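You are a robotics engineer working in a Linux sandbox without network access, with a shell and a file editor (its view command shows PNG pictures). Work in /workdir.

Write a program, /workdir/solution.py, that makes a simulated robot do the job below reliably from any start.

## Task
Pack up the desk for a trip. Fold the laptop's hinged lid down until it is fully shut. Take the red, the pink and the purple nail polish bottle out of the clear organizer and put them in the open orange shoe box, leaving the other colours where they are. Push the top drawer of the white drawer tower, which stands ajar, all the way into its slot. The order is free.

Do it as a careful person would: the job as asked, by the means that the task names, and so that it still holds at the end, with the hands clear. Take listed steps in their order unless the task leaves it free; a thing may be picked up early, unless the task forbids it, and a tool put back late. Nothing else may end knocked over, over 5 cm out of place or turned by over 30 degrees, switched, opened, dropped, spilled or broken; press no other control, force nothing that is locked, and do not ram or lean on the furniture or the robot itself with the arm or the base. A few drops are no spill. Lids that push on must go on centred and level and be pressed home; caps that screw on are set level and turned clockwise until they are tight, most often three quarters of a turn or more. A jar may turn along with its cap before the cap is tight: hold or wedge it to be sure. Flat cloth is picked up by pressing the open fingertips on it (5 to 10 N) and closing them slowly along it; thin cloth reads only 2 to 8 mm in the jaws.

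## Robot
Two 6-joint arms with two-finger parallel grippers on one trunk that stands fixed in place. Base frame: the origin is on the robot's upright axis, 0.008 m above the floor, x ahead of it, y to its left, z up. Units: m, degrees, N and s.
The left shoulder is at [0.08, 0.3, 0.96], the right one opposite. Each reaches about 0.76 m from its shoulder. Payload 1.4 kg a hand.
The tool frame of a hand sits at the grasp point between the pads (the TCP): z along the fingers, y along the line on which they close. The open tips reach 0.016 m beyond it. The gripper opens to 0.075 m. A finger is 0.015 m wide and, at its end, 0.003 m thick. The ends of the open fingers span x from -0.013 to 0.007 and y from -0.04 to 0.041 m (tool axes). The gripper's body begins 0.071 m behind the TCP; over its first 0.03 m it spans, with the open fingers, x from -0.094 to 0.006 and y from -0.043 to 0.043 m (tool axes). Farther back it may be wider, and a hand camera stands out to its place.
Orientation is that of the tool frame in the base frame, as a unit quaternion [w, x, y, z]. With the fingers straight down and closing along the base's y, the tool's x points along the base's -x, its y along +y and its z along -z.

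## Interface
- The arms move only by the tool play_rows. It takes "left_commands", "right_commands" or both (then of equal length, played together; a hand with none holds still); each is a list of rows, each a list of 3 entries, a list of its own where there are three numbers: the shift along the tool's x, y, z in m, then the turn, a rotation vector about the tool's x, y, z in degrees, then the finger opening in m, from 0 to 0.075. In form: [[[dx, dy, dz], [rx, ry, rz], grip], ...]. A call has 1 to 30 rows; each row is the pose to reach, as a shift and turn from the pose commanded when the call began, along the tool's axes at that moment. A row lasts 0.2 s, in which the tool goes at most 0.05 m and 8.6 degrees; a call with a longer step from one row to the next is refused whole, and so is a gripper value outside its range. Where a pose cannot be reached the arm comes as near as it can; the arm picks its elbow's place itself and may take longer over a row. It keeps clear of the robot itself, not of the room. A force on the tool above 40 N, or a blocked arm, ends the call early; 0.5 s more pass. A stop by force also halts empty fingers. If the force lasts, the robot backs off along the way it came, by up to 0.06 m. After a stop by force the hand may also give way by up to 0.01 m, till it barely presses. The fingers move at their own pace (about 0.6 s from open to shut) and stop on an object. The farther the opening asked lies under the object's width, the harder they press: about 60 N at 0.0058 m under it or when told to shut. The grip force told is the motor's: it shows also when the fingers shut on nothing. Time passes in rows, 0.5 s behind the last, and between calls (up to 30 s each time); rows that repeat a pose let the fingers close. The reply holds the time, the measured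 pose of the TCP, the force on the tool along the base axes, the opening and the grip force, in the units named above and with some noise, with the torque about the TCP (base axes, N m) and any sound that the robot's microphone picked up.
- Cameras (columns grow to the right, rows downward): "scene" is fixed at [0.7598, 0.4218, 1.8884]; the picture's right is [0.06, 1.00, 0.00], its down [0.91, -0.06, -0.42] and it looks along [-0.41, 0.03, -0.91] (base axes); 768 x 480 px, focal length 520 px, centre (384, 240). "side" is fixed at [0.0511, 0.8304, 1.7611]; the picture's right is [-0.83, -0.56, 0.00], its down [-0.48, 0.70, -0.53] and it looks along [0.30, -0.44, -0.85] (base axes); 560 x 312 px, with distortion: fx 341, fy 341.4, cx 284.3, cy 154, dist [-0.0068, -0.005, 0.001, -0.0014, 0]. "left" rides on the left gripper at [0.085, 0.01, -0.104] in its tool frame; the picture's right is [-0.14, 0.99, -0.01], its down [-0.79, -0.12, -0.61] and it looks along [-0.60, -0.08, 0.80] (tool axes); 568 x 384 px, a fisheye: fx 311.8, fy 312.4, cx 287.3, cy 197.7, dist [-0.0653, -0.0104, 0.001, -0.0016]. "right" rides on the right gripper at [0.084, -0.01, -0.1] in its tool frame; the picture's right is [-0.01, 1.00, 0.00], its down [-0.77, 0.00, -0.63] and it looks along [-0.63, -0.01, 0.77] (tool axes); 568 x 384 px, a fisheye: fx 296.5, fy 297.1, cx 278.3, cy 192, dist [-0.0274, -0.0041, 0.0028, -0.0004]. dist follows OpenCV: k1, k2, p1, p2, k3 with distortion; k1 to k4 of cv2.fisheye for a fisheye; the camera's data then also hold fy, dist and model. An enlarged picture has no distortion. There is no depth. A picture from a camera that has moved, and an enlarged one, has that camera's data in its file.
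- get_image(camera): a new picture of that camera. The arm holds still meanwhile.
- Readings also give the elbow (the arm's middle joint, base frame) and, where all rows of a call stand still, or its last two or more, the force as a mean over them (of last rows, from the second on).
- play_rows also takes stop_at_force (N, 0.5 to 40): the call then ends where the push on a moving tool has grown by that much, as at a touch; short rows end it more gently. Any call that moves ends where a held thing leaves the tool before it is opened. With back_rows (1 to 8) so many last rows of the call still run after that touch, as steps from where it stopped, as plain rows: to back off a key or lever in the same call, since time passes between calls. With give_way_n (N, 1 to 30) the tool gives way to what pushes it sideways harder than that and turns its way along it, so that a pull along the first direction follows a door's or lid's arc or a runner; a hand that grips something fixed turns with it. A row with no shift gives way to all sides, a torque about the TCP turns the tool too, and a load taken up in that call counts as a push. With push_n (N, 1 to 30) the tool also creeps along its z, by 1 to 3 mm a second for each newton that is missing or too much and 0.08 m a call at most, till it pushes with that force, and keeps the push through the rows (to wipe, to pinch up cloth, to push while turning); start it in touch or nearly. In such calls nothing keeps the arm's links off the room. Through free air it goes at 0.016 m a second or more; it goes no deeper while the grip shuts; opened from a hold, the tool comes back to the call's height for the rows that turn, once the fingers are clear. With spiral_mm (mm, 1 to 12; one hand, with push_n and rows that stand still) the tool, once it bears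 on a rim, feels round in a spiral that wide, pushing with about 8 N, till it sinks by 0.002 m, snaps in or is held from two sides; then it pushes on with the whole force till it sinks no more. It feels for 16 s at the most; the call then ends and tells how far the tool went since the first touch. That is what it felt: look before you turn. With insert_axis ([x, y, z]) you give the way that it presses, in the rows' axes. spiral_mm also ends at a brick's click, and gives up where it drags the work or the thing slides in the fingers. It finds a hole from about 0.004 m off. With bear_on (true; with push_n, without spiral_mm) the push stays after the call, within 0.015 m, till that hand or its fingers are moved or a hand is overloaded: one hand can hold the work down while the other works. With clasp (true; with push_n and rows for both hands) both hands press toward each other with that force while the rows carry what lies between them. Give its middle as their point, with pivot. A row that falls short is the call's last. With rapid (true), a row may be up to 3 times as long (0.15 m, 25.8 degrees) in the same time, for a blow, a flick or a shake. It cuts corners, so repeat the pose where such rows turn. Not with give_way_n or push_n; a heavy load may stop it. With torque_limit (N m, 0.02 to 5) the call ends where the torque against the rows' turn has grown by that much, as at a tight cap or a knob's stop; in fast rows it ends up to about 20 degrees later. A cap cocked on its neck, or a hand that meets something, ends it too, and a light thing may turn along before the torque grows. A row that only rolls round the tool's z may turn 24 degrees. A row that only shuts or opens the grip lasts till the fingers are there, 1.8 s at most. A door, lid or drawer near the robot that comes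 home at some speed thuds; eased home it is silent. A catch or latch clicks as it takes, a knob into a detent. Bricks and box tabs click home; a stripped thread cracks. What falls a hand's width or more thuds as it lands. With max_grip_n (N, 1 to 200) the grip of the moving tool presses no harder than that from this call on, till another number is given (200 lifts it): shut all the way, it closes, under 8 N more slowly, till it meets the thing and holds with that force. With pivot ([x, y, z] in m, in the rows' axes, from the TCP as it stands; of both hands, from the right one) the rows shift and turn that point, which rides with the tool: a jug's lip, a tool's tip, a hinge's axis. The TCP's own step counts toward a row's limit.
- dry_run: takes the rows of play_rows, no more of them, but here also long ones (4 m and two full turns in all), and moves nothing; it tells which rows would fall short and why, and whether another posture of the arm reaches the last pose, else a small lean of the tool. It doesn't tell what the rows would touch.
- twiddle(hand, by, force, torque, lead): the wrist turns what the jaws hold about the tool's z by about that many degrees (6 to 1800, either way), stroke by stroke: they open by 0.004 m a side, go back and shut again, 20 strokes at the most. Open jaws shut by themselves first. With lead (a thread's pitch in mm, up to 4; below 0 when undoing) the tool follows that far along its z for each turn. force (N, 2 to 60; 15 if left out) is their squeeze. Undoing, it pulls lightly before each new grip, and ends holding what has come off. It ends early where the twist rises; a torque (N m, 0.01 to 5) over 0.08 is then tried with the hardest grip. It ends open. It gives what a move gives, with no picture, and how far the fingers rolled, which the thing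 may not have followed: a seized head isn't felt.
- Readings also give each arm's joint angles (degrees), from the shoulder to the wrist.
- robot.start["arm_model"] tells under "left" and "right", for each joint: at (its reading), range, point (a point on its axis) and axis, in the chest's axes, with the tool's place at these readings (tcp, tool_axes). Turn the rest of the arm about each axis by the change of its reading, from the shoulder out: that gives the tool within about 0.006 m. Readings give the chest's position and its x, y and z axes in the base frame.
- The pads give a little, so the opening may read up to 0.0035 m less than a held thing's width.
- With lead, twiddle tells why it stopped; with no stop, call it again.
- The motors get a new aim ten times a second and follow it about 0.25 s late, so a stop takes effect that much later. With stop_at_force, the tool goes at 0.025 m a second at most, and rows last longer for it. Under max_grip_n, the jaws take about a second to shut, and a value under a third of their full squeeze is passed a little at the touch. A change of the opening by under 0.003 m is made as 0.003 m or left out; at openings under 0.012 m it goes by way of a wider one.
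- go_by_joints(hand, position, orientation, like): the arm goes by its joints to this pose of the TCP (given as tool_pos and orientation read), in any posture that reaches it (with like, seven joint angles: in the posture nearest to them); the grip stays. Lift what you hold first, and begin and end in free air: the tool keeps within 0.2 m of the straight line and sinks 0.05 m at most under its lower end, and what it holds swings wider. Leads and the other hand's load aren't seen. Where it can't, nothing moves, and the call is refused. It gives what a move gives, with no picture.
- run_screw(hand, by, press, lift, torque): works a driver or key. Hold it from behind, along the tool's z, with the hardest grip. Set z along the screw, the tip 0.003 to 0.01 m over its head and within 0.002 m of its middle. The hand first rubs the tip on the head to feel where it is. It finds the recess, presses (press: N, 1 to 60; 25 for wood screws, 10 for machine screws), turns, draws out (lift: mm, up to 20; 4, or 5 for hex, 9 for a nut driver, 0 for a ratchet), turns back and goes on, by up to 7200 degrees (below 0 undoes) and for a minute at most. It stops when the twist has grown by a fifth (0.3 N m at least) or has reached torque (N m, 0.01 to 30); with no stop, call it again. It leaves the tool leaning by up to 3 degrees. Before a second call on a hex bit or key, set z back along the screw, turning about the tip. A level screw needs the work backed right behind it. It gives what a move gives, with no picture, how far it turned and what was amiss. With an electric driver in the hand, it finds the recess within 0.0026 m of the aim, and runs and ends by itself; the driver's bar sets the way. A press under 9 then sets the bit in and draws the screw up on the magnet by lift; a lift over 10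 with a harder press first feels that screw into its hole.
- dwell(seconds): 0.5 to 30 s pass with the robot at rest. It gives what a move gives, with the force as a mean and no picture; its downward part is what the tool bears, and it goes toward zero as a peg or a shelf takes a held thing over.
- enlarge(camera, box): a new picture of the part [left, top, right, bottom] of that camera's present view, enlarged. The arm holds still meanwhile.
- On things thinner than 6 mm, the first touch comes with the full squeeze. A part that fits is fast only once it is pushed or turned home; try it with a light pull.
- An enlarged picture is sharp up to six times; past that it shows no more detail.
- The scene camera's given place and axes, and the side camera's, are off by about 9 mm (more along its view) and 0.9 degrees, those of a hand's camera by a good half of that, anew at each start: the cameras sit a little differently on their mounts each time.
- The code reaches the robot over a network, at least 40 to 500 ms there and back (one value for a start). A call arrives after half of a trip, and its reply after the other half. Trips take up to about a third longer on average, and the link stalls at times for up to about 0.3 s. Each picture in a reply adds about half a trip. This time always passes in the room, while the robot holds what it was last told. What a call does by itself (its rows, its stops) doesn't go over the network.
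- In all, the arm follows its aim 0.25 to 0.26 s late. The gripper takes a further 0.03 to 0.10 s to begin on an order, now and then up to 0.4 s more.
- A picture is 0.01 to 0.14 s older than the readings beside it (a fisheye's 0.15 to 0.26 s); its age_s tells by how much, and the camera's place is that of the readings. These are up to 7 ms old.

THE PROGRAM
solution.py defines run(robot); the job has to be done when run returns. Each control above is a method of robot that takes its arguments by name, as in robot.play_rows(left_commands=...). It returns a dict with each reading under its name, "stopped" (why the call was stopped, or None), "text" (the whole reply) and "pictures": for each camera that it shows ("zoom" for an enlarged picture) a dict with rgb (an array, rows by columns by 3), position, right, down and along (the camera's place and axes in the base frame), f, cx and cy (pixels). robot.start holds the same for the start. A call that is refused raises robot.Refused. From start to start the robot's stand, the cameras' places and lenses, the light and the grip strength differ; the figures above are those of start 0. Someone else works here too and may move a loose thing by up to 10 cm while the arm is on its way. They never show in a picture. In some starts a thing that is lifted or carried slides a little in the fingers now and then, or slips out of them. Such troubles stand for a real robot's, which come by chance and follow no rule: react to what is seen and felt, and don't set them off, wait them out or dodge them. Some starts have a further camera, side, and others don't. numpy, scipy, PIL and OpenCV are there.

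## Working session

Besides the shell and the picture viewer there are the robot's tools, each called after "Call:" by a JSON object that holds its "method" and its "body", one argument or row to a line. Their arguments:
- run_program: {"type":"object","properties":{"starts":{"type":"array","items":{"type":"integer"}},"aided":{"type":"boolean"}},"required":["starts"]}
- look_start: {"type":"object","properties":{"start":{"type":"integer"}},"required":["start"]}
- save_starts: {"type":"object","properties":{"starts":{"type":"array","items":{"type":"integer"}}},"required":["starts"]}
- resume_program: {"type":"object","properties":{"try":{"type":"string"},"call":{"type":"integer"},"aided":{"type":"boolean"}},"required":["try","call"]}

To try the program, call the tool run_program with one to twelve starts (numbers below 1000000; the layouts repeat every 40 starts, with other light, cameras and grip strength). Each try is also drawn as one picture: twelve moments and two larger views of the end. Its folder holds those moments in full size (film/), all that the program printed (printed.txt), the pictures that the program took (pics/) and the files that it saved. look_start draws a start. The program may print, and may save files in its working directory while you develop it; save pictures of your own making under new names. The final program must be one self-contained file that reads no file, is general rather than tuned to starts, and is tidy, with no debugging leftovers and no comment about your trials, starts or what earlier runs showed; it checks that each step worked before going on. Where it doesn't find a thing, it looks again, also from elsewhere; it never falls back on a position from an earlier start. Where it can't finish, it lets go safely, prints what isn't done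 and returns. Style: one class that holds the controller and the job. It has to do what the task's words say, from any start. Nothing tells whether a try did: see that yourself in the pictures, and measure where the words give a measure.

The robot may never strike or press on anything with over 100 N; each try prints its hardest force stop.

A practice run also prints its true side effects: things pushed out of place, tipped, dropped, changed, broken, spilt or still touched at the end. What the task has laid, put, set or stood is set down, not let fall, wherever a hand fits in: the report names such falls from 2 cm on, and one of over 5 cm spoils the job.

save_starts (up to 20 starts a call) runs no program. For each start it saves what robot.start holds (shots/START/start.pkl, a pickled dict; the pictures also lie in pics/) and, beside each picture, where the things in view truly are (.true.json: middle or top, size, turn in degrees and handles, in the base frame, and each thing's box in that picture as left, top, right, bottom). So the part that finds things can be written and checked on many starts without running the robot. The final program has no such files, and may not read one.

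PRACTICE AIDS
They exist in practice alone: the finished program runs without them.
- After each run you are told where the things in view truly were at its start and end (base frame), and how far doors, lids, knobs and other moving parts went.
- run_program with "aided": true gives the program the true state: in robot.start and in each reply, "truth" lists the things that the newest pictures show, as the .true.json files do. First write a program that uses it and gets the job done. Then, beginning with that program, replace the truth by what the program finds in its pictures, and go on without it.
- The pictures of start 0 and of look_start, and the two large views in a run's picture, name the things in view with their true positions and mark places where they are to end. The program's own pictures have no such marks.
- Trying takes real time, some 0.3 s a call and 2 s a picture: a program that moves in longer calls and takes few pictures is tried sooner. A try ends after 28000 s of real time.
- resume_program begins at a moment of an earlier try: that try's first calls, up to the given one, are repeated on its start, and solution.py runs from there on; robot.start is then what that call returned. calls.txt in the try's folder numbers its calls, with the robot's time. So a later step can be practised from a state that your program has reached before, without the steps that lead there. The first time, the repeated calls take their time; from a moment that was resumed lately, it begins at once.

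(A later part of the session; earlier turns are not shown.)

Call:
{"method": "run_program", "body": {
  "starts": [246,252,253,260,264,265,268,269,271,274,277,279]
}}

```text
start 246: the program ran to its end; ended at 285 s after 171 calls; force stops 0; side effects: none; picture: runs/023_start246/film.png
truly, at the start (base frame, m): laptop lid middle [0.691, 0.359, 0.893], turned to 74.8 degrees (shut 0.0, open 125.0); nail polish bottle middle [0.646, -0.109, 0.797], turned -22.0 degrees; shoe box middle [0.671, 0.069, 0.826], turned 1.0 degrees; nail polish bottle middle [0.642, -0.152, 0.797], turned 36.0 degrees; nail polish bottle middle [0.639, -0.191, 0.797], turned -119.0 degrees; top drawer tower drawer middle [0.567, -0.198, 0.648], slid to 0.05 (shut 0.0, open 0.274); laptop middle [0.608, 0.358, 0.777], turned -89.0 degrees; nail polish bottle middle [0.642, -0.27, 0.797], turned -90.0 degrees; thread spool middle [0.485, -0.266, 0.634], turned -81.0 degrees; nail polish bottle middle [0.642, -0.232, 0.797], turned -90.0 degrees; thread spool middle [0.484, -0.221, 0.634], turned -101.0 degrees; thread spool middle [0.531, -0.265, 0.634], turned -96.0 degrees; thread spool middle [0.479, -0.175, 0.634], turned -103.0 degrees; thread spool middle [0.53, -0.218, 0.634], turned -80.0 degrees; nail polish bottle middle [0.688, -0.272, 0.797], turned -90.0 degrees; thread spool middle [0.533, -0.171, 0.634], turned -91.0 degrees
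truly, at the end (base frame, m): laptop lid middle [0.608, 0.358, 0.789], turned to -0.0 degrees (shut 0.0, open 125.0); nail polish bottle middle [0.633, 0.028, 0.807], turned -22.0 degrees; shoe box middle [0.671, 0.069, 0.826], turned 1.0 degrees; nail polish bottle middle [0.63, 0.073, 0.807], turned 52.0 degrees; nail polish bottle middle [0.586, 0.066, 0.807], turned -110.0 degrees; top drawer tower drawer middle [0.617, -0.197, 0.648], slid to -0.0 (shut 0.0, open 0.274)
truly, parts that move: laptop lid turns from 0 (shut) to 125 (open) degrees: 74.8 at the start, -0 to 74.8 on the way, -0 at the end; top drawer tower drawer slides from 0 (shut) to 274 (open) mm: 50 at the start, -0 to 50 on the way, -0 at the end; desk lamp switch slides from 0 (shut) to 2 (open) mm: -0 at the start, -0 to -0 on the way, -0 at the end; laptop power button slides from 0 (shut) to 2 (open) mm: -0 at the start, -0 to -0 on the way, -0 at the end; second drawer tower drawer slides from 0 (shut) to 274 (open) mm: 0 at the start, 0 to 0 on the way, 0 at the end
Could not put the purple bottle in the box this time: the purple bottle is not where it was expected

start 252: the program ran to its end; ended at 528 s after 297 calls; force stops 0; side effects: none; picture: runs/023_start252/film.png
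truly, at the start (base frame, m): laptop lid middle [0.727, 0.348, 0.881], turned to 74.8 degrees (shut 0.0, open 125.0); nail polish bottle middle [0.606, -0.109, 0.788], turned 13.0 degrees; shoe box middle [0.679, 0.061, 0.811], turned -4.0 degrees; nail polish bottle middle [0.604, -0.147, 0.788], turned -116.0 degrees; nail polish bottle middle [0.607, -0.2, 0.788], turned -18.0 degrees; top drawer tower drawer middle [0.551, -0.195, 0.636], slid to 0.05 (shut 0.0, open 0.274); nail polish bottle middle [0.612, -0.278, 0.788], turned -89.0 degrees; nail polish bottle middle [0.611, -0.239, 0.788], turned -89.0 degrees; thread spool middle [0.463, -0.255, 0.62], turned -87.0 degrees; laptop middle [0.644, 0.354, 0.765], turned -94.0 degrees; nail polish bottle middle [0.659, -0.278, 0.788], turned -89.0 degrees; thread spool middle [0.454, -0.211, 0.62], turned -98.0 degrees; nail polish bottle middle [0.659, -0.238, 0.788], turned -89.0 degrees; thread spool middle [0.508, -0.258, 0.62], turned -102.0 degrees; nail polish bottle middle [0.658, -0.199, 0.788], turned -89.0 degrees; thread spool middle [0.512, -0.212, 0.62], turned -85.0 degrees
truly, at the end (base frame, m): laptop lid middle [0.643, 0.354, 0.777], turned to -0.0 degrees (shut 0.0, open 125.0); nail polish bottle middle [0.598, 0.066, 0.798], turned 23.0 degrees; shoe box middle [0.679, 0.061, 0.811], turned -4.0 degrees; nail polish bottle middle [0.641, 0.022, 0.798], turned -116.0 degrees; nail polish bottle middle [0.637, 0.102, 0.798], turned -10.0 degrees; top drawer tower drawer middle [0.601, -0.199, 0.636], slid to -0.0 (shut 0.0, open 0.274)
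truly, parts that move: laptop lid turns from 0 (shut) to 125 (open) degrees: 74.8 at the start, -0 to 74.8 on the way, -0 at the end; top drawer tower drawer slides from 0 (shut) to 274 (open) mm: 50 at the start, -0 to 50 on the way, -0 at the end; desk lamp switch slides from 0 (shut) to 2 (open) mm: -0 at the start, -0 to -0 on the way, -0 at the end; laptop power button slides from 0 (shut) to 2 (open) mm: -0 at the start, -0 to -0 on the way, -0 at the end; second drawer tower drawer slides from 0 (shut) to 274 (open) mm: 0 at the start, 0 to 0 on the way, 0 at the end
Could not shut the laptop this time: the laptop's lid is not shut
Could not put the red bottle in the box this time: stopped in row 8 (left hand): the held thing left the tool; the commanded pose is now the measured one

start 253: the program ran to its end; ended at 342 s after 199 calls; force stops 0; side effects: none; picture: runs/023_start253/film.png
truly, at the start (base frame, m): laptop lid middle [0.706, 0.338, 0.893], turned to 77.8 degrees (shut 0.0, open 125.0); nail polish bottle middle [0.642, -0.124, 0.795], turned -29.0 degrees; shoe box middle [0.663, 0.049, 0.825], turned -2.0 degrees; nail polish bottle middle [0.633, -0.163, 0.795], turned 152.0 degrees; nail polish bottle middle [0.637, -0.204, 0.795], turned -26.0 degrees; top drawer tower drawer middle [0.544, -0.211, 0.646], slid to 0.05 (shut 0.0, open 0.274); nail polish bottle middle [0.62, -0.274, 0.795], turned -99.0 degrees; laptop middle [0.618, 0.341, 0.775], turned -92.0 degrees; nail polish bottle middle [0.626, -0.239, 0.795], turned -99.0 degrees; thread spool middle [0.458, -0.274, 0.63], turned -85.0 degrees; thread spool middle [0.46, -0.229, 0.63], turned -105.0 degrees; thread spool middle [0.504, -0.276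, 0.63], turned -100.0 degrees; nail polish bottle middle [0.664, -0.282, 0.795], turned -99.0 degrees; thread spool middle [0.506, -0.229, 0.63], turned -83.0 degrees; thread spool middle [0.457, -0.183, 0.63], turned -106.0 degrees; nail polish bottle middle [0.67, -0.247, 0.795], turned -99.0 degrees
truly, at the end (base frame, m): laptop lid middle [0.618, 0.341, 0.787], turned to -0.0 degrees (shut 0.0, open 125.0); nail polish bottle middle [0.601, 0.016, 0.805], turned -32.0 degrees; shoe box middle [0.663, 0.049, 0.825], turned -2.0 degrees; nail polish bottle middle [0.605, 0.093, 0.805], turned 162.0 degrees; nail polish bottle middle [0.579, 0.052, 0.805], turned 7.0 degrees; top drawer tower drawer middle [0.594, -0.213, 0.646], slid to -0.0 (shut 0.0, open 0.274)
truly, parts that move: laptop lid turns from 0 (shut) to 125 (open) degrees: 77.8 at the start, -0 to 77.8 on the way, -0 at the end; top drawer tower drawer slides from 0 (shut) to 274 (open) mm: 50 at the start, -0 to 50 on the way, -0 at the end; desk lamp switch slides from 0 (shut) to 2 (open) mm: -0 at the start, -0 to -0 on the way, -0 at the end; laptop power button slides from 0 (shut) to 2 (open) mm: -0 at the start, -0 to -0 on the way, -0 at the end; second drawer tower drawer slides from 0 (shut) to 274 (open) mm: 0 at the start, 0 to 0 on the way, 0 at the end; third drawer tower drawer slides from 0 (shut) to 274 (open) mm: 0 at the start, 0 to 0 on the way, 0 at the end

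start 260: the program ran to its end; ended at 472 s after 228 calls; force stops 0; side effects: none; picture: runs/023_start260/film.png
truly, at the start (base frame, m): laptop lid middle [0.719, 0.371, 0.88], turned to 82.8 degrees (shut 0.0, open 125.0); nail polish bottle middle [0.608, -0.074, 0.782], turned -22.0 degrees; shoe box middle [0.652, 0.086, 0.811], turned -5.0 degrees; nail polish bottle middle [0.604, -0.117, 0.782], turned -157.0 degrees; nail polish bottle middle [0.603, -0.158, 0.782], turned 158.0 degrees; top drawer tower drawer middle [0.519, -0.168, 0.632], slid to 0.05 (shut 0.0, open 0.274); nail polish bottle middle [0.593, -0.237, 0.782], turned -97.0 degrees; nail polish bottle middle [0.598, -0.199, 0.782], turned -97.0 degrees; laptop middle [0.622, 0.38, 0.761], turned -95.0 degrees; nail polish bottle middle [0.637, -0.244, 0.782], turned -97.0 degrees; thread spool middle [0.43, -0.226, 0.617], turned -88.0 degrees; nail polish bottle middle [0.642, -0.205, 0.782], turned -97.0 degrees; thread spool middle [0.475, -0.23, 0.617], turned -103.0 degrees; thread spool middle [0.434, -0.182, 0.617], turned -108.0 degrees; thread spool middle [0.48, -0.184, 0.617], turned -86.0 degrees; nail polish bottle middle [0.647, -0.167, 0.782], turned -97.0 degrees
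truly, at the end (base frame, m): laptop lid middle [0.622, 0.38, 0.773], turned to -0.0 degrees (shut 0.0, open 125.0); nail polish bottle middle [0.605, 0.133, 0.792], turned -8.0 degrees; shoe box middle [0.652, 0.086, 0.811], turned -5.0 degrees; nail polish bottle middle [0.563, 0.094, 0.792], turned -148.0 degrees; nail polish bottle middle [0.588, 0.052, 0.792], turned 151.0 degrees; top drawer tower drawer middle [0.569, -0.172, 0.632], slid to -0.0 (shut 0.0, open 0.274)
truly, parts that move: laptop lid turns from 0 (shut) to 125 (open) degrees: 82.8 at the start, -0 to 82.8 on the way, -0 at the end; top drawer tower drawer slides from 0 (shut) to 274 (open) mm: 50 at the start, -0 to 50 on the way, -0 at the end; desk lamp switch slides from 0 (shut) to 2 (open) mm: -0 at the start, -0 to -0 on the way, -0 at the end; laptop power button slides from 0 (shut) to 2 (open) mm: -0 at the start, -0 to -0 on the way, -0 at the end; second drawer tower drawer slides from 0 (shut) to 274 (open) mm: 0 at the start, 0 to 0 on the way, 0 at the end
Could not put the pink bottle in the box this time: the pink bottle is not in the box

start 264: the program ran to its end; ended at 255 s after 155 calls; force stops 0; side effects: none; picture: runs/023_start264/film.png
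truly, at the start (base frame, m): laptop lid middle [0.631, 0.605, 0.878], turned to 65.7 degrees (shut 0.0, open 125.0); nail polish bottle middle [0.596, 0.137, 0.787], turned 90.0 degrees; shoe box middle [0.635, 0.314, 0.821], turned 2.0 degrees; nail polish bottle middle [0.6, 0.093, 0.787], turned -8.0 degrees; nail polish bottle middle [0.611, 0.05, 0.787], turned 69.0 degrees; top drawer tower drawer middle [0.538, 0.045, 0.639], slid to 0.05 (shut 0.0, open 0.274); nail polish bottle middle [0.619, -0.031, 0.787], turned -84.0 degrees; laptop middle [0.564, 0.602, 0.768], turned -88.0 degrees; nail polish bottle middle [0.615, 0.008, 0.787], turned -84.0 degrees; thread spool middle [0.504, -0.023, 0.623], turned -95.0 degrees; nail polish bottle middle [0.666, -0.028, 0.787], turned -84.0 degrees; thread spool middle [0.456, 0.02, 0.623], turned -100.0 degrees; nail polish bottle middle [0.662, 0.013, 0.787], turned -84.0 degrees; thread spool middle [0.502, 0.024, 0.623], turned -79.0 degrees
truly, at the end (base frame, m): laptop lid middle [0.564, 0.602, 0.78], turned to -0.0 degrees (shut 0.0, open 125.0); nail polish bottle middle [0.571, 0.27, 0.798], turned 74.0 degrees; shoe box middle [0.635, 0.314, 0.821], turned 2.0 degrees; nail polish bottle middle [0.563, 0.352, 0.798], turned -8.0 degrees; nail polish bottle middle [0.531, 0.309, 0.798], turned 69.0 degrees; top drawer tower drawer middle [0.588, 0.047, 0.639], slid to -0.0 (shut 0.0, open 0.274); nail polish bottle middle [0.65, 0.139, 0.787], turned -84.0 degrees; nail polish bottle middle [0.615, 0.008, 0.787], turned -84.0 degrees; nail polish bottle middle [0.654, 0.095, 0.787], turned -84.0 degrees
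truly, parts that move: laptop lid turns from 0 (shut) to 125 (open) degrees: 65.7 at the start, -0 to 65.7 on the way, -0 at the end; top drawer tower drawer slides from 0 (shut) to 274 (open) mm: 50 at the start, -0 to 50 on the way, -0 at the end; laptop power button slides from 0 (shut) to 2 (open) mm: -0 at the start, -0 to -0 on the way, -0 at the end; desk lamp switch slides from 0 (shut) to 2 (open) mm: -0 at the start, -0 to -0 on the way, -0 at the end; second drawer tower drawer slides from 0 (shut) to 274 (open) mm: 0 at the start, 0 to 0 on the way, 0 at the end

start 265: the program ran to its end; ended at 256 s after 150 calls; force stops 0; side effects: none; picture: runs/023_start265/film.png
truly, at the start (base frame, m): laptop lid middle [0.746, 0.494, 0.876], turned to 65.8 degrees (shut 0.0, open 125.0); nail polish bottle middle [0.674, 0.046, 0.785], turned 141.0 degrees; shoe box middle [0.709, 0.206, 0.815], turned -6.0 degrees; nail polish bottle middle [0.664, 0.003, 0.785], turned -106.0 degrees; nail polish bottle middle [0.651, -0.032, 0.785], turned -4.0 degrees; top drawer tower drawer middle [0.575, -0.046, 0.636], slid to 0.05 (shut 0.0, open 0.274); nail polish bottle middle [0.632, -0.106, 0.785], turned -107.0 degrees; thread spool middle [0.485, -0.104, 0.621], turned -88.0 degrees; nail polish bottle middle [0.678, -0.121, 0.785], turned -107.0 degrees; nail polish bottle middle [0.642, -0.071, 0.785], turned -107.0 degrees; thread spool middle [0.489, -0.06, 0.621], turned -108.0 degrees; nail polish bottle middle [0.688, -0.084, 0.785], turned -107.0 degrees; thread spool middle [0.535, -0.062, 0.621], turned -87.0 degrees; thread spool middle [0.49, -0.013, 0.621], turned -109.0 degrees; thread spool middle [0.588, -0.066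, 0.621], turned -84.0 degrees; nail polish bottle middle [0.699, -0.049, 0.785], turned -107.0 degrees
truly, at the end (base frame, m): laptop lid middle [0.68, 0.501, 0.777], turned to -0.0 degrees (shut 0.0, open 125.0); nail polish bottle middle [0.649, 0.172, 0.795], turned 119.0 degrees; shoe box middle [0.709, 0.206, 0.815], turned -6.0 degrees; nail polish bottle middle [0.671, 0.249, 0.795], turned -84.0 degrees; nail polish bottle middle [0.666, 0.209, 0.795], turned -4.0 degrees; top drawer tower drawer middle [0.624, -0.051, 0.636], slid to -0.0 (shut 0.0, open 0.274)
truly, parts that move: laptop lid turns from 0 (shut) to 125 (open) degrees: 65.8 at the start, -0 to 65.8 on the way, -0 at the end; top drawer tower drawer slides from 0 (shut) to 274 (open) mm: 50 at the start, -0 to 50 on the way, -0 at the end; laptop power button slides from 0 (shut) to 2 (open) mm: -0 at the start, -0 to -0 on the way, -0 at the end; desk lamp switch slides from 0 (shut) to 2 (open) mm: -0 at the start, -0 to -0 on the way, -0 at the end; second drawer tower drawer slides from 0 (shut) to 274 (open) mm: 0 at the start, 0 to 0 on the way, 0 at the end

start 268: the program ran to its end; ended at 295 s after 173 calls; force stops 0; side effects: none; picture: runs/023_start268/film.png
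truly, at the start (base frame, m): laptop lid middle [0.309, 0.729, 0.894], turned to 83.4 degrees (shut 0.0, open 125.0); nail polish bottle middle [0.571, 0.342, 0.796], turned -96.0 degrees; shoe box middle [0.478, 0.49, 0.826], turned 44.0 degrees; nail polish bottle middle [0.6, 0.315, 0.796], turned -177.0 degrees; nail polish bottle middle [0.629, 0.291, 0.796], turned -137.0 degrees; top drawer tower drawer middle [0.582, 0.223, 0.646], slid to 0.05 (shut 0.0, open 0.274); laptop middle [0.237, 0.661, 0.775], turned -46.0 degrees; rent card middle [-0.051, 0.974, 0.768], turned 42.0 degrees
truly, at the end (base frame, m): laptop lid middle [0.237, 0.66, 0.787], turned to -0.0 degrees (shut 0.0, open 125.0); nail polish bottle middle [0.455, 0.414, 0.806], turned -96.0 degrees; shoe box middle [0.478, 0.49, 0.826], turned 44.0 degrees; nail polish bottle middle [0.406, 0.474, 0.806], turned -177.0 degrees; nail polish bottle middle [0.401, 0.414, 0.806], turned -124.0 degrees; top drawer tower drawer middle [0.618, 0.258, 0.646], slid to -0.0 (shut 0.0, open 0.274); nail polish bottle middle [0.651, 0.257, 0.796], turned -49.0 degrees
truly, parts that move: laptop lid turns from 0 (shut) to 125 (open) degrees: 83.4 at the start, -0 to 83.4 on the way, -0 at the end; top drawer tower drawer slides from 0 (shut) to 274 (open) mm: 50 at the start, -0 to 50 on the way, -0 at the end; second drawer tower drawer slides from 0 (shut) to 274 (open) mm: 0 at the start, 0 to 0 on the way, 0 at the end; desk lamp switch slides from 0 (shut) to 2 (open) mm: -0 at the start, -0 to -0 on the way, -0 at the end
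Could not put the purple bottle in the box this time: stopped in row 7 (left hand): the held thing left the tool; the commanded pose is now the measured one
Could not put the purple bottle in the box this time: the purple bottle is not where it was expected

start 269: the program ran to its end; ended at 385 s after 228 calls; force stops 0; side effects: none; picture: runs/023_start269/film.png
truly, at the start (base frame, m): laptop lid middle [0.689, 0.385, 0.876], turned to 74.7 degrees (shut 0.0, open 125.0); nail polish bottle middle [0.65, -0.087, 0.779], turned -155.0 degrees; shoe box middle [0.683, 0.094, 0.806], turned 4.0 degrees; nail polish bottle middle [0.657, -0.13, 0.779], turned 124.0 degrees; nail polish bottle middle [0.663, -0.167, 0.779], turned -4.0 degrees; top drawer tower drawer middle [0.592, -0.178, 0.631], slid to 0.05 (shut 0.0, open 0.274); thread spool middle [0.514, -0.249, 0.614], turned -78.0 degrees; nail polish bottle middle [0.674, -0.241, 0.779], turned -81.0 degrees; thread spool middle [0.511, -0.205, 0.614], turned -99.0 degrees; nail polish bottle middle [0.668, -0.205, 0.779], turned -81.0 degrees; thread spool middle [0.559, -0.246, 0.614], turned -94.0 degrees; thread spool middle [0.503, -0.159, 0.614], turned -100.0 degrees; thread spool middle [0.556, -0.2, 0.614], turned -77.0 degrees; nail polish bottle middle [0.715, -0.236, 0.779], turned -81.0 degrees; thread spool middle [0.504, -0.112, 0.614], turned -79.0 degrees; thread spool middle [0.557, -0.152, 0.614], turned -88.0 degrees
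truly, at the end (base frame, m): laptop lid middle [0.607, 0.38, 0.772], turned to -0.0 degrees (shut 0.0, open 125.0); nail polish bottle middle [0.64, 0.054, 0.789], turned -163.0 degrees; shoe box middle [0.683, 0.094, 0.806], turned 4.0 degrees; nail polish bottle middle [0.655, 0.132, 0.789], turned 149.0 degrees; nail polish bottle middle [0.606, 0.088, 0.789], turned 16.0 degrees; top drawer tower drawer middle [0.642, -0.174, 0.631], slid to -0.0 (shut 0.0, open 0.274)
truly, parts that move: laptop lid turns from 0 (shut) to 125 (open) degrees: 74.7 at the start, -0 to 74.7 on the way, -0 at the end; top drawer tower drawer slides from 0 (shut) to 274 (open) mm: 50 at the start, -0 to 50 on the way, -0 at the end; laptop power button slides from 0 (shut) to 2 (open) mm: -0 at the start, -0 to -0 on the way, -0 at the end; second drawer tower drawer slides from 0 (shut) to 274 (open) mm: 0 at the start, 0 to 0 on the way, 0 at the end

start 271: the program ran to its end; ended at 382 s after 228 calls; force stops 0; side effects: none; picture: runs/023_start271/film.png
truly, at the start (base frame, m): laptop lid middle [0.777, 0.338, 0.877], turned to 74.8 degrees (shut 0.0, open 125.0); nail polish bottle middle [0.658, -0.137, 0.781], turned -38.0 degrees; shoe box middle [0.717, 0.053, 0.809], turned -7.0 degrees; nail polish bottle middle [0.655, -0.181, 0.781], turned -131.0 degrees; nail polish bottle middle [0.652, -0.219, 0.781], turned -4.0 degrees; top drawer tower drawer middle [0.578, -0.197, 0.632], slid to 0.05 (shut 0.0, open 0.274); nail polish bottle middle [0.658, -0.29, 0.781], turned -88.0 degrees; nail polish bottle middle [0.657, -0.255, 0.781], turned -88.0 degrees; thread spool middle [0.488, -0.253, 0.616], turned -89.0 degrees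; thread spool middle [0.493, -0.209, 0.616], turned -109.0 degrees; thread spool middle [0.533, -0.258, 0.616], turned -104.0 degrees; thread spool middle [0.539, -0.212, 0.616], turned -88.0 degrees; thread spool middle [0.494, -0.162, 0.616], turned -110.0 degrees; laptop middle [0.695, 0.348, 0.761], turned -97.0 degrees; nail polish bottle middle [0.703, -0.29, 0.781], turned -88.0 degrees; nail polish bottle middle [0.702, -0.254, 0.781], turned -88.0 degrees
truly, at the end (base frame, m): laptop lid middle [0.694, 0.348, 0.773], turned to -0.0 degrees (shut 0.0, open 125.0); nail polish bottle middle [0.68, 0.1, 0.791], turned -39.0 degrees; shoe box middle [0.717, 0.053, 0.809], turned -7.0 degrees; nail polish bottle middle [0.663, 0.023, 0.791], turned -146.0 degrees; nail polish bottle middle [0.636, 0.063, 0.791], turned 32.0 degrees; top drawer tower drawer middle [0.628, -0.203, 0.632], slid to -0.0 (shut 0.0, open 0.274)
truly, parts that move: laptop lid turns from 0 (shut) to 125 (open) degrees: 74.8 at the start, -0 to 74.8 on the way, -0 at the end; top drawer tower drawer slides from 0 (shut) to 274 (open) mm: 50 at the start, -0 to 50 on the way, -0 at the end; desk lamp switch slides from 0 (shut) to 2 (open) mm: -0 at the start, -0 to -0 on the way, -0 at the end; second drawer tower drawer slides from 0 (shut) to 274 (open) mm: 0 at the start, 0 to 0 on the way, 0 at the end

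start 274: the program ran to its end; ended at 260 s after 148 calls; force stops 0; side effects: none; picture: runs/023_start274/film.png
truly, at the start (base frame, m): laptop lid middle [0.287, 0.791, 0.885], turned to 81.9 degrees (shut 0.0, open 125.0); nail polish bottle middle [0.561, 0.408, 0.787], turned 57.0 degrees; shoe box middle [0.46, 0.555, 0.82], turned 44.0 degrees; nail polish bottle middle [0.59, 0.376, 0.787], turned 54.0 degrees; nail polish bottle middle [0.617, 0.35, 0.787], turned -137.0 degrees; top drawer tower drawer middle [0.567, 0.289, 0.637], slid to 0.05 (shut 0.0, open 0.274); nail polish bottle middle [0.594, 0.436, 0.787], turned -44.0 degrees; thread spool middle [0.457, 0.282, 0.623], turned -39.0 degrees; nail polish bottle middle [0.644, 0.324, 0.787], turned -44.0 degrees; nail polish bottle middle [0.622, 0.408, 0.787], turned -44.0 degrees; thread spool middle [0.486, 0.246, 0.623], turned -60.0 degrees; nail polish bottle middle [0.65, 0.382, 0.787], turned -44.0 degrees; nail polish bottle middle [0.669, 0.299, 0.787], turned -44.0 degrees; thread spool middle [0.529, 0.352, 0.623], turned -67.0 degrees; thread spool middle [0.522, 0.216, 0.623], turned -58.0 degrees; nail polish bottle middle [0.675, 0.357, 0.787], turned -44.0 degrees
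truly, at the end (base frame, m): laptop lid middle [0.218, 0.724, 0.778], turned to -0.0 degrees (shut 0.0, open 125.0); nail polish bottle middle [0.441, 0.475, 0.797], turned 57.0 degrees; shoe box middle [0.46, 0.555, 0.82], turned 44.0 degrees; nail polish bottle middle [0.374, 0.526, 0.797], turned 62.0 degrees; nail polish bottle middle [0.406, 0.447, 0.797], turned -85.0 degrees; top drawer tower drawer middle [0.603, 0.324, 0.637], slid to -0.0 (shut 0.0, open 0.274)
truly, parts that move: laptop lid turns from 0 (shut) to 125 (open) degrees: 81.9 at the start, -0 to 81.9 on the way, -0 at the end; top drawer tower drawer slides from 0 (shut) to 274 (open) mm: 50 at the start, -0 to 50 on the way, -0 at the end; desk lamp switch slides from 0 (shut) to 2 (open) mm: -0 at the start, -0 to -0 on the way, -0 at the end; second drawer tower drawer slides from 0 (shut) to 274 (open) mm: 0 at the start, 0 to 0 on the way, 0 at the end

start 277: the program ran to its end; ended at 244 s after 148 calls; force stops 0; side effects: none; picture: runs/023_start277/film.png
truly, at the start (base frame, m): laptop lid middle [0.36, 0.806, 0.888], turned to 84.1 degrees (shut 0.0, open 125.0); nail polish bottle middle [0.609, 0.405, 0.788], turned -107.0 degrees; shoe box middle [0.522, 0.562, 0.82], turned 42.0 degrees; nail polish bottle middle [0.64, 0.38, 0.788], turned 85.0 degrees; nail polish bottle middle [0.671, 0.349, 0.788], turned -6.0 degrees; top drawer tower drawer middle [0.619, 0.293, 0.64], slid to 0.05 (shut 0.0, open 0.274); thread spool middle [0.509, 0.29, 0.624], turned -41.0 degrees; thread spool middle [0.538, 0.252, 0.624], turned -62.0 degrees; nail polish bottle middle [0.643, 0.441, 0.788], turned -48.0 degrees; nail polish bottle middle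 [0.673, 0.407, 0.788], turned -48.0 degrees; nail polish bottle middle [0.696, 0.314, 0.788], turned -48.0 degrees; thread spool middle [0.572, 0.221, 0.624], turned -60.0 degrees; nail polish bottle middle [0.702, 0.374, 0.788], turned -48.0 degrees; nail polish bottle middle [0.724, 0.284, 0.788], turned -48.0 degrees; make-up organizer middle [0.714, 0.379, 0.776], turned -48.0 degrees; thread spool middle [0.602, 0.188, 0.624], turned -40.0 degrees
truly, at the end (base frame, m): laptop lid middle [0.285, 0.739, 0.781], turned to -0.0 degrees (shut 0.0, open 125.0); nail polish bottle middle [0.51, 0.497, 0.798], turned -122.0 degrees; shoe box middle [0.522, 0.562, 0.82], turned 42.0 degrees; nail polish bottle middle [0.444, 0.547, 0.798], turned 92.0 degrees; nail polish bottle middle [0.452, 0.496, 0.798], turned 8.0 degrees; top drawer tower drawer middle [0.656, 0.326, 0.64], slid to -0.0 (shut 0.0, open 0.274); left wardrobe door middle [-0.129, -0.662, 1.141], turned to 0.0 degrees (shut 0.0, open 108.0)
truly, parts that move: laptop lid turns from 0 (shut) to 125 (open) degrees: 84.1 at the start, -0 to 84.1 on the way, -0 at the end; top drawer tower drawer slides from 0 (shut) to 274 (open) mm: 50 at the start, -0 to 50 on the way, -0 at the end; left wardrobe door turns from 0 (shut) to 108 (open) degrees: 0 at the start, 0 to 0 on the way, 0 at the end; desk lamp switch slides from 0 (shut) to 2 (open) mm: -0 at the start, -0 to -0 on the way, -0 at the end; laptop power button slides from 0 (shut) to 2 (open) mm: -0 at the start, -0 to -0 on the way, -0 at the end; second drawer tower drawer slides from 0 (shut) to 274 (open) mm: 0 at the start, 0 to 0 on the way, 0 at the end

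start 279: the program ran to its end; ended at 244 s after 146 calls; force stops 0; side effects: none; picture: runs/023_start279/film.png
truly, at the start (base frame, m): laptop lid middle [0.414, 0.721, 0.876], turned to 72.0 degrees (shut 0.0, open 125.0); nail polish bottle middle [0.665, 0.306, 0.78], turned 166.0 degrees; shoe box middle [0.586, 0.486, 0.815], turned 40.0 degrees; nail polish bottle middle [0.695, 0.275, 0.78], turned 65.0 degrees; nail polish bottle middle [0.718, 0.247, 0.78], turned 95.0 degrees; top drawer tower drawer middle [0.674, 0.214, 0.633], slid to 0.05 (shut 0.0, open 0.274); laptop middle [0.355, 0.671, 0.761], turned -50.0 degrees; rent card middle [0.088, 1.001, 0.755], turned 38.0 degrees
truly, at the end (base frame, m): laptop lid middle [0.355, 0.671, 0.774], turned to -0.0 degrees (shut 0.0, open 125.0); nail polish bottle middle [0.555, 0.407, 0.79], turned 173.0 degrees; shoe box middle [0.586, 0.486, 0.815], turned 40.0 degrees; nail polish bottle middle [0.516, 0.484, 0.79], turned 111.0 degrees; nail polish bottle middle [0.518, 0.425, 0.79], turned 146.0 degrees; top drawer tower drawer middle [0.712, 0.246, 0.633], slid to -0.0 (shut 0.0, open 0.274)
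truly, parts that move: laptop lid turns from 0 (shut) to 125 (open) degrees: 72 at the start, -0 to 72 on the way, -0 at the end; top drawer tower drawer slides from 0 (shut) to 274 (open) mm: 50 at the start, -0 to 50 on the way, -0 at the end; second drawer tower drawer slides from 0 (shut) to 274 (open) mm: 0 at the start, 0 to 0 on the way, 0 at the end; desk lamp switch slides from 0 (shut) to 2 (open) mm: -0 at the start, -0 to -0 on the way, -0 at the end
```

```bash
cd /workdir && for s in 246 252 260 268; do echo == $s; cat runs/023_start$s/printed.txt; ls runs/023_start$s; ls runs/023_start$s/pics | wc -l; done; head -c 1500 runs/023_start260/calls.txt
```

```text
== 246
Could not put the purple bottle in the box this time: the purple bottle is not where it was expected
calls.txt
film
film.png
pics
printed.txt
solution.py
76
== 252
Could not shut the laptop this time: the laptop's lid is not shut
Could not put the red bottle in the box this time: stopped in row 8 (left hand): the held thing left the tool; the commanded pose is now the measured one
calls.txt
film
film.png
pics
printed.txt
solution.py
118
== 260
Could not put the pink bottle in the box this time: the pink bottle is not in the box
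calls.txt
film
film.png
pics
printed.txt
solution.py
102
== 268
Could not put the purple bottle in the box this time: stopped in row 7 (left hand): the held thing left the tool; the commanded pose is now the measured one
Could not put the purple bottle in the box this time: the purple bottle is not where it was expected
calls.txt
film
film.png
pics
printed.txt
solution.py
82
1 3.3 s play_rows
2 7.2 s play_rows
3 7.5 s get_image
4 9.8 s enlarge
5 14.3 s play_rows
6 14.6 s get_image
7 19.3 s play_rows
8 22.9 s play_rows
9 23.2 s get_image
10 25.8 s play_rows
11 27.4 s play_rows
12 28.7 s play_rows
13 30.3 s play_rows
14 31.6 s play_rows
15 33.3 s play_rows
16 34.5 s play_rows
17 36.1 s play_rows
18 37.8 s play_rows
19 39.4 s play_rows
20 40.9 s play_rows
21 42.3 s play_rows
22 43.8 s play_rows
23 45.2 s play_rows
24 46.6 s play_rows
25 48.1 s play_rows
26 49.5 s play_rows
27 51.0 s play_rows
28 52.2 s play_rows
29 53.5 s play_rows
30 55.1 s play_rows
31 56.6 s play_rows
32 59.2 s play_rows
33 61.7 s play_rows
34 62.0 s get_image
35 67.5 s play_rows
36 71.7 s play_rows
37 72.0 s get_image
38 76.0 s play_rows
39 81.0 s play_rows
40 82.8 s play_rows
41 84.0 s play_rows
42 85.3 s play_rows
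43 86.7 s play_rows
44 88.2 s play_rows
45 89.6 s play_rows
46 91.0 s play_rows
47 92.5 s play_rows
48 94.0 s play_rows
49 95.2 s play_rows
50 96.8 s play_rows
51 98.5 s play_rows
52 100.1 s play_rows
53 104.2 s play_rows
54 105.8 s play_rows
55 110.8 s play_rows
56 112.4 s play_rows
57 112.7 s get_image
58 118.7 s play_rows
59 122.5 s play_rows
60 124.1 s play_rows
61 124.5 s get_image
62 128.1 s play_rows
63 130.9 s play_rows
64 131.3 s get_image
65 133.0 s play_rows
66 134.3 s play_rows
67 135.9 s play_rows
68 136.2 s get_image
69 138.1 s play_rows
70 139.5 s play_rows
71 140.9 s play_rows
72 142.4 s play_rows
73 145.1 s play_rows
74 145.4 s get_image
75 150.5 s p
```

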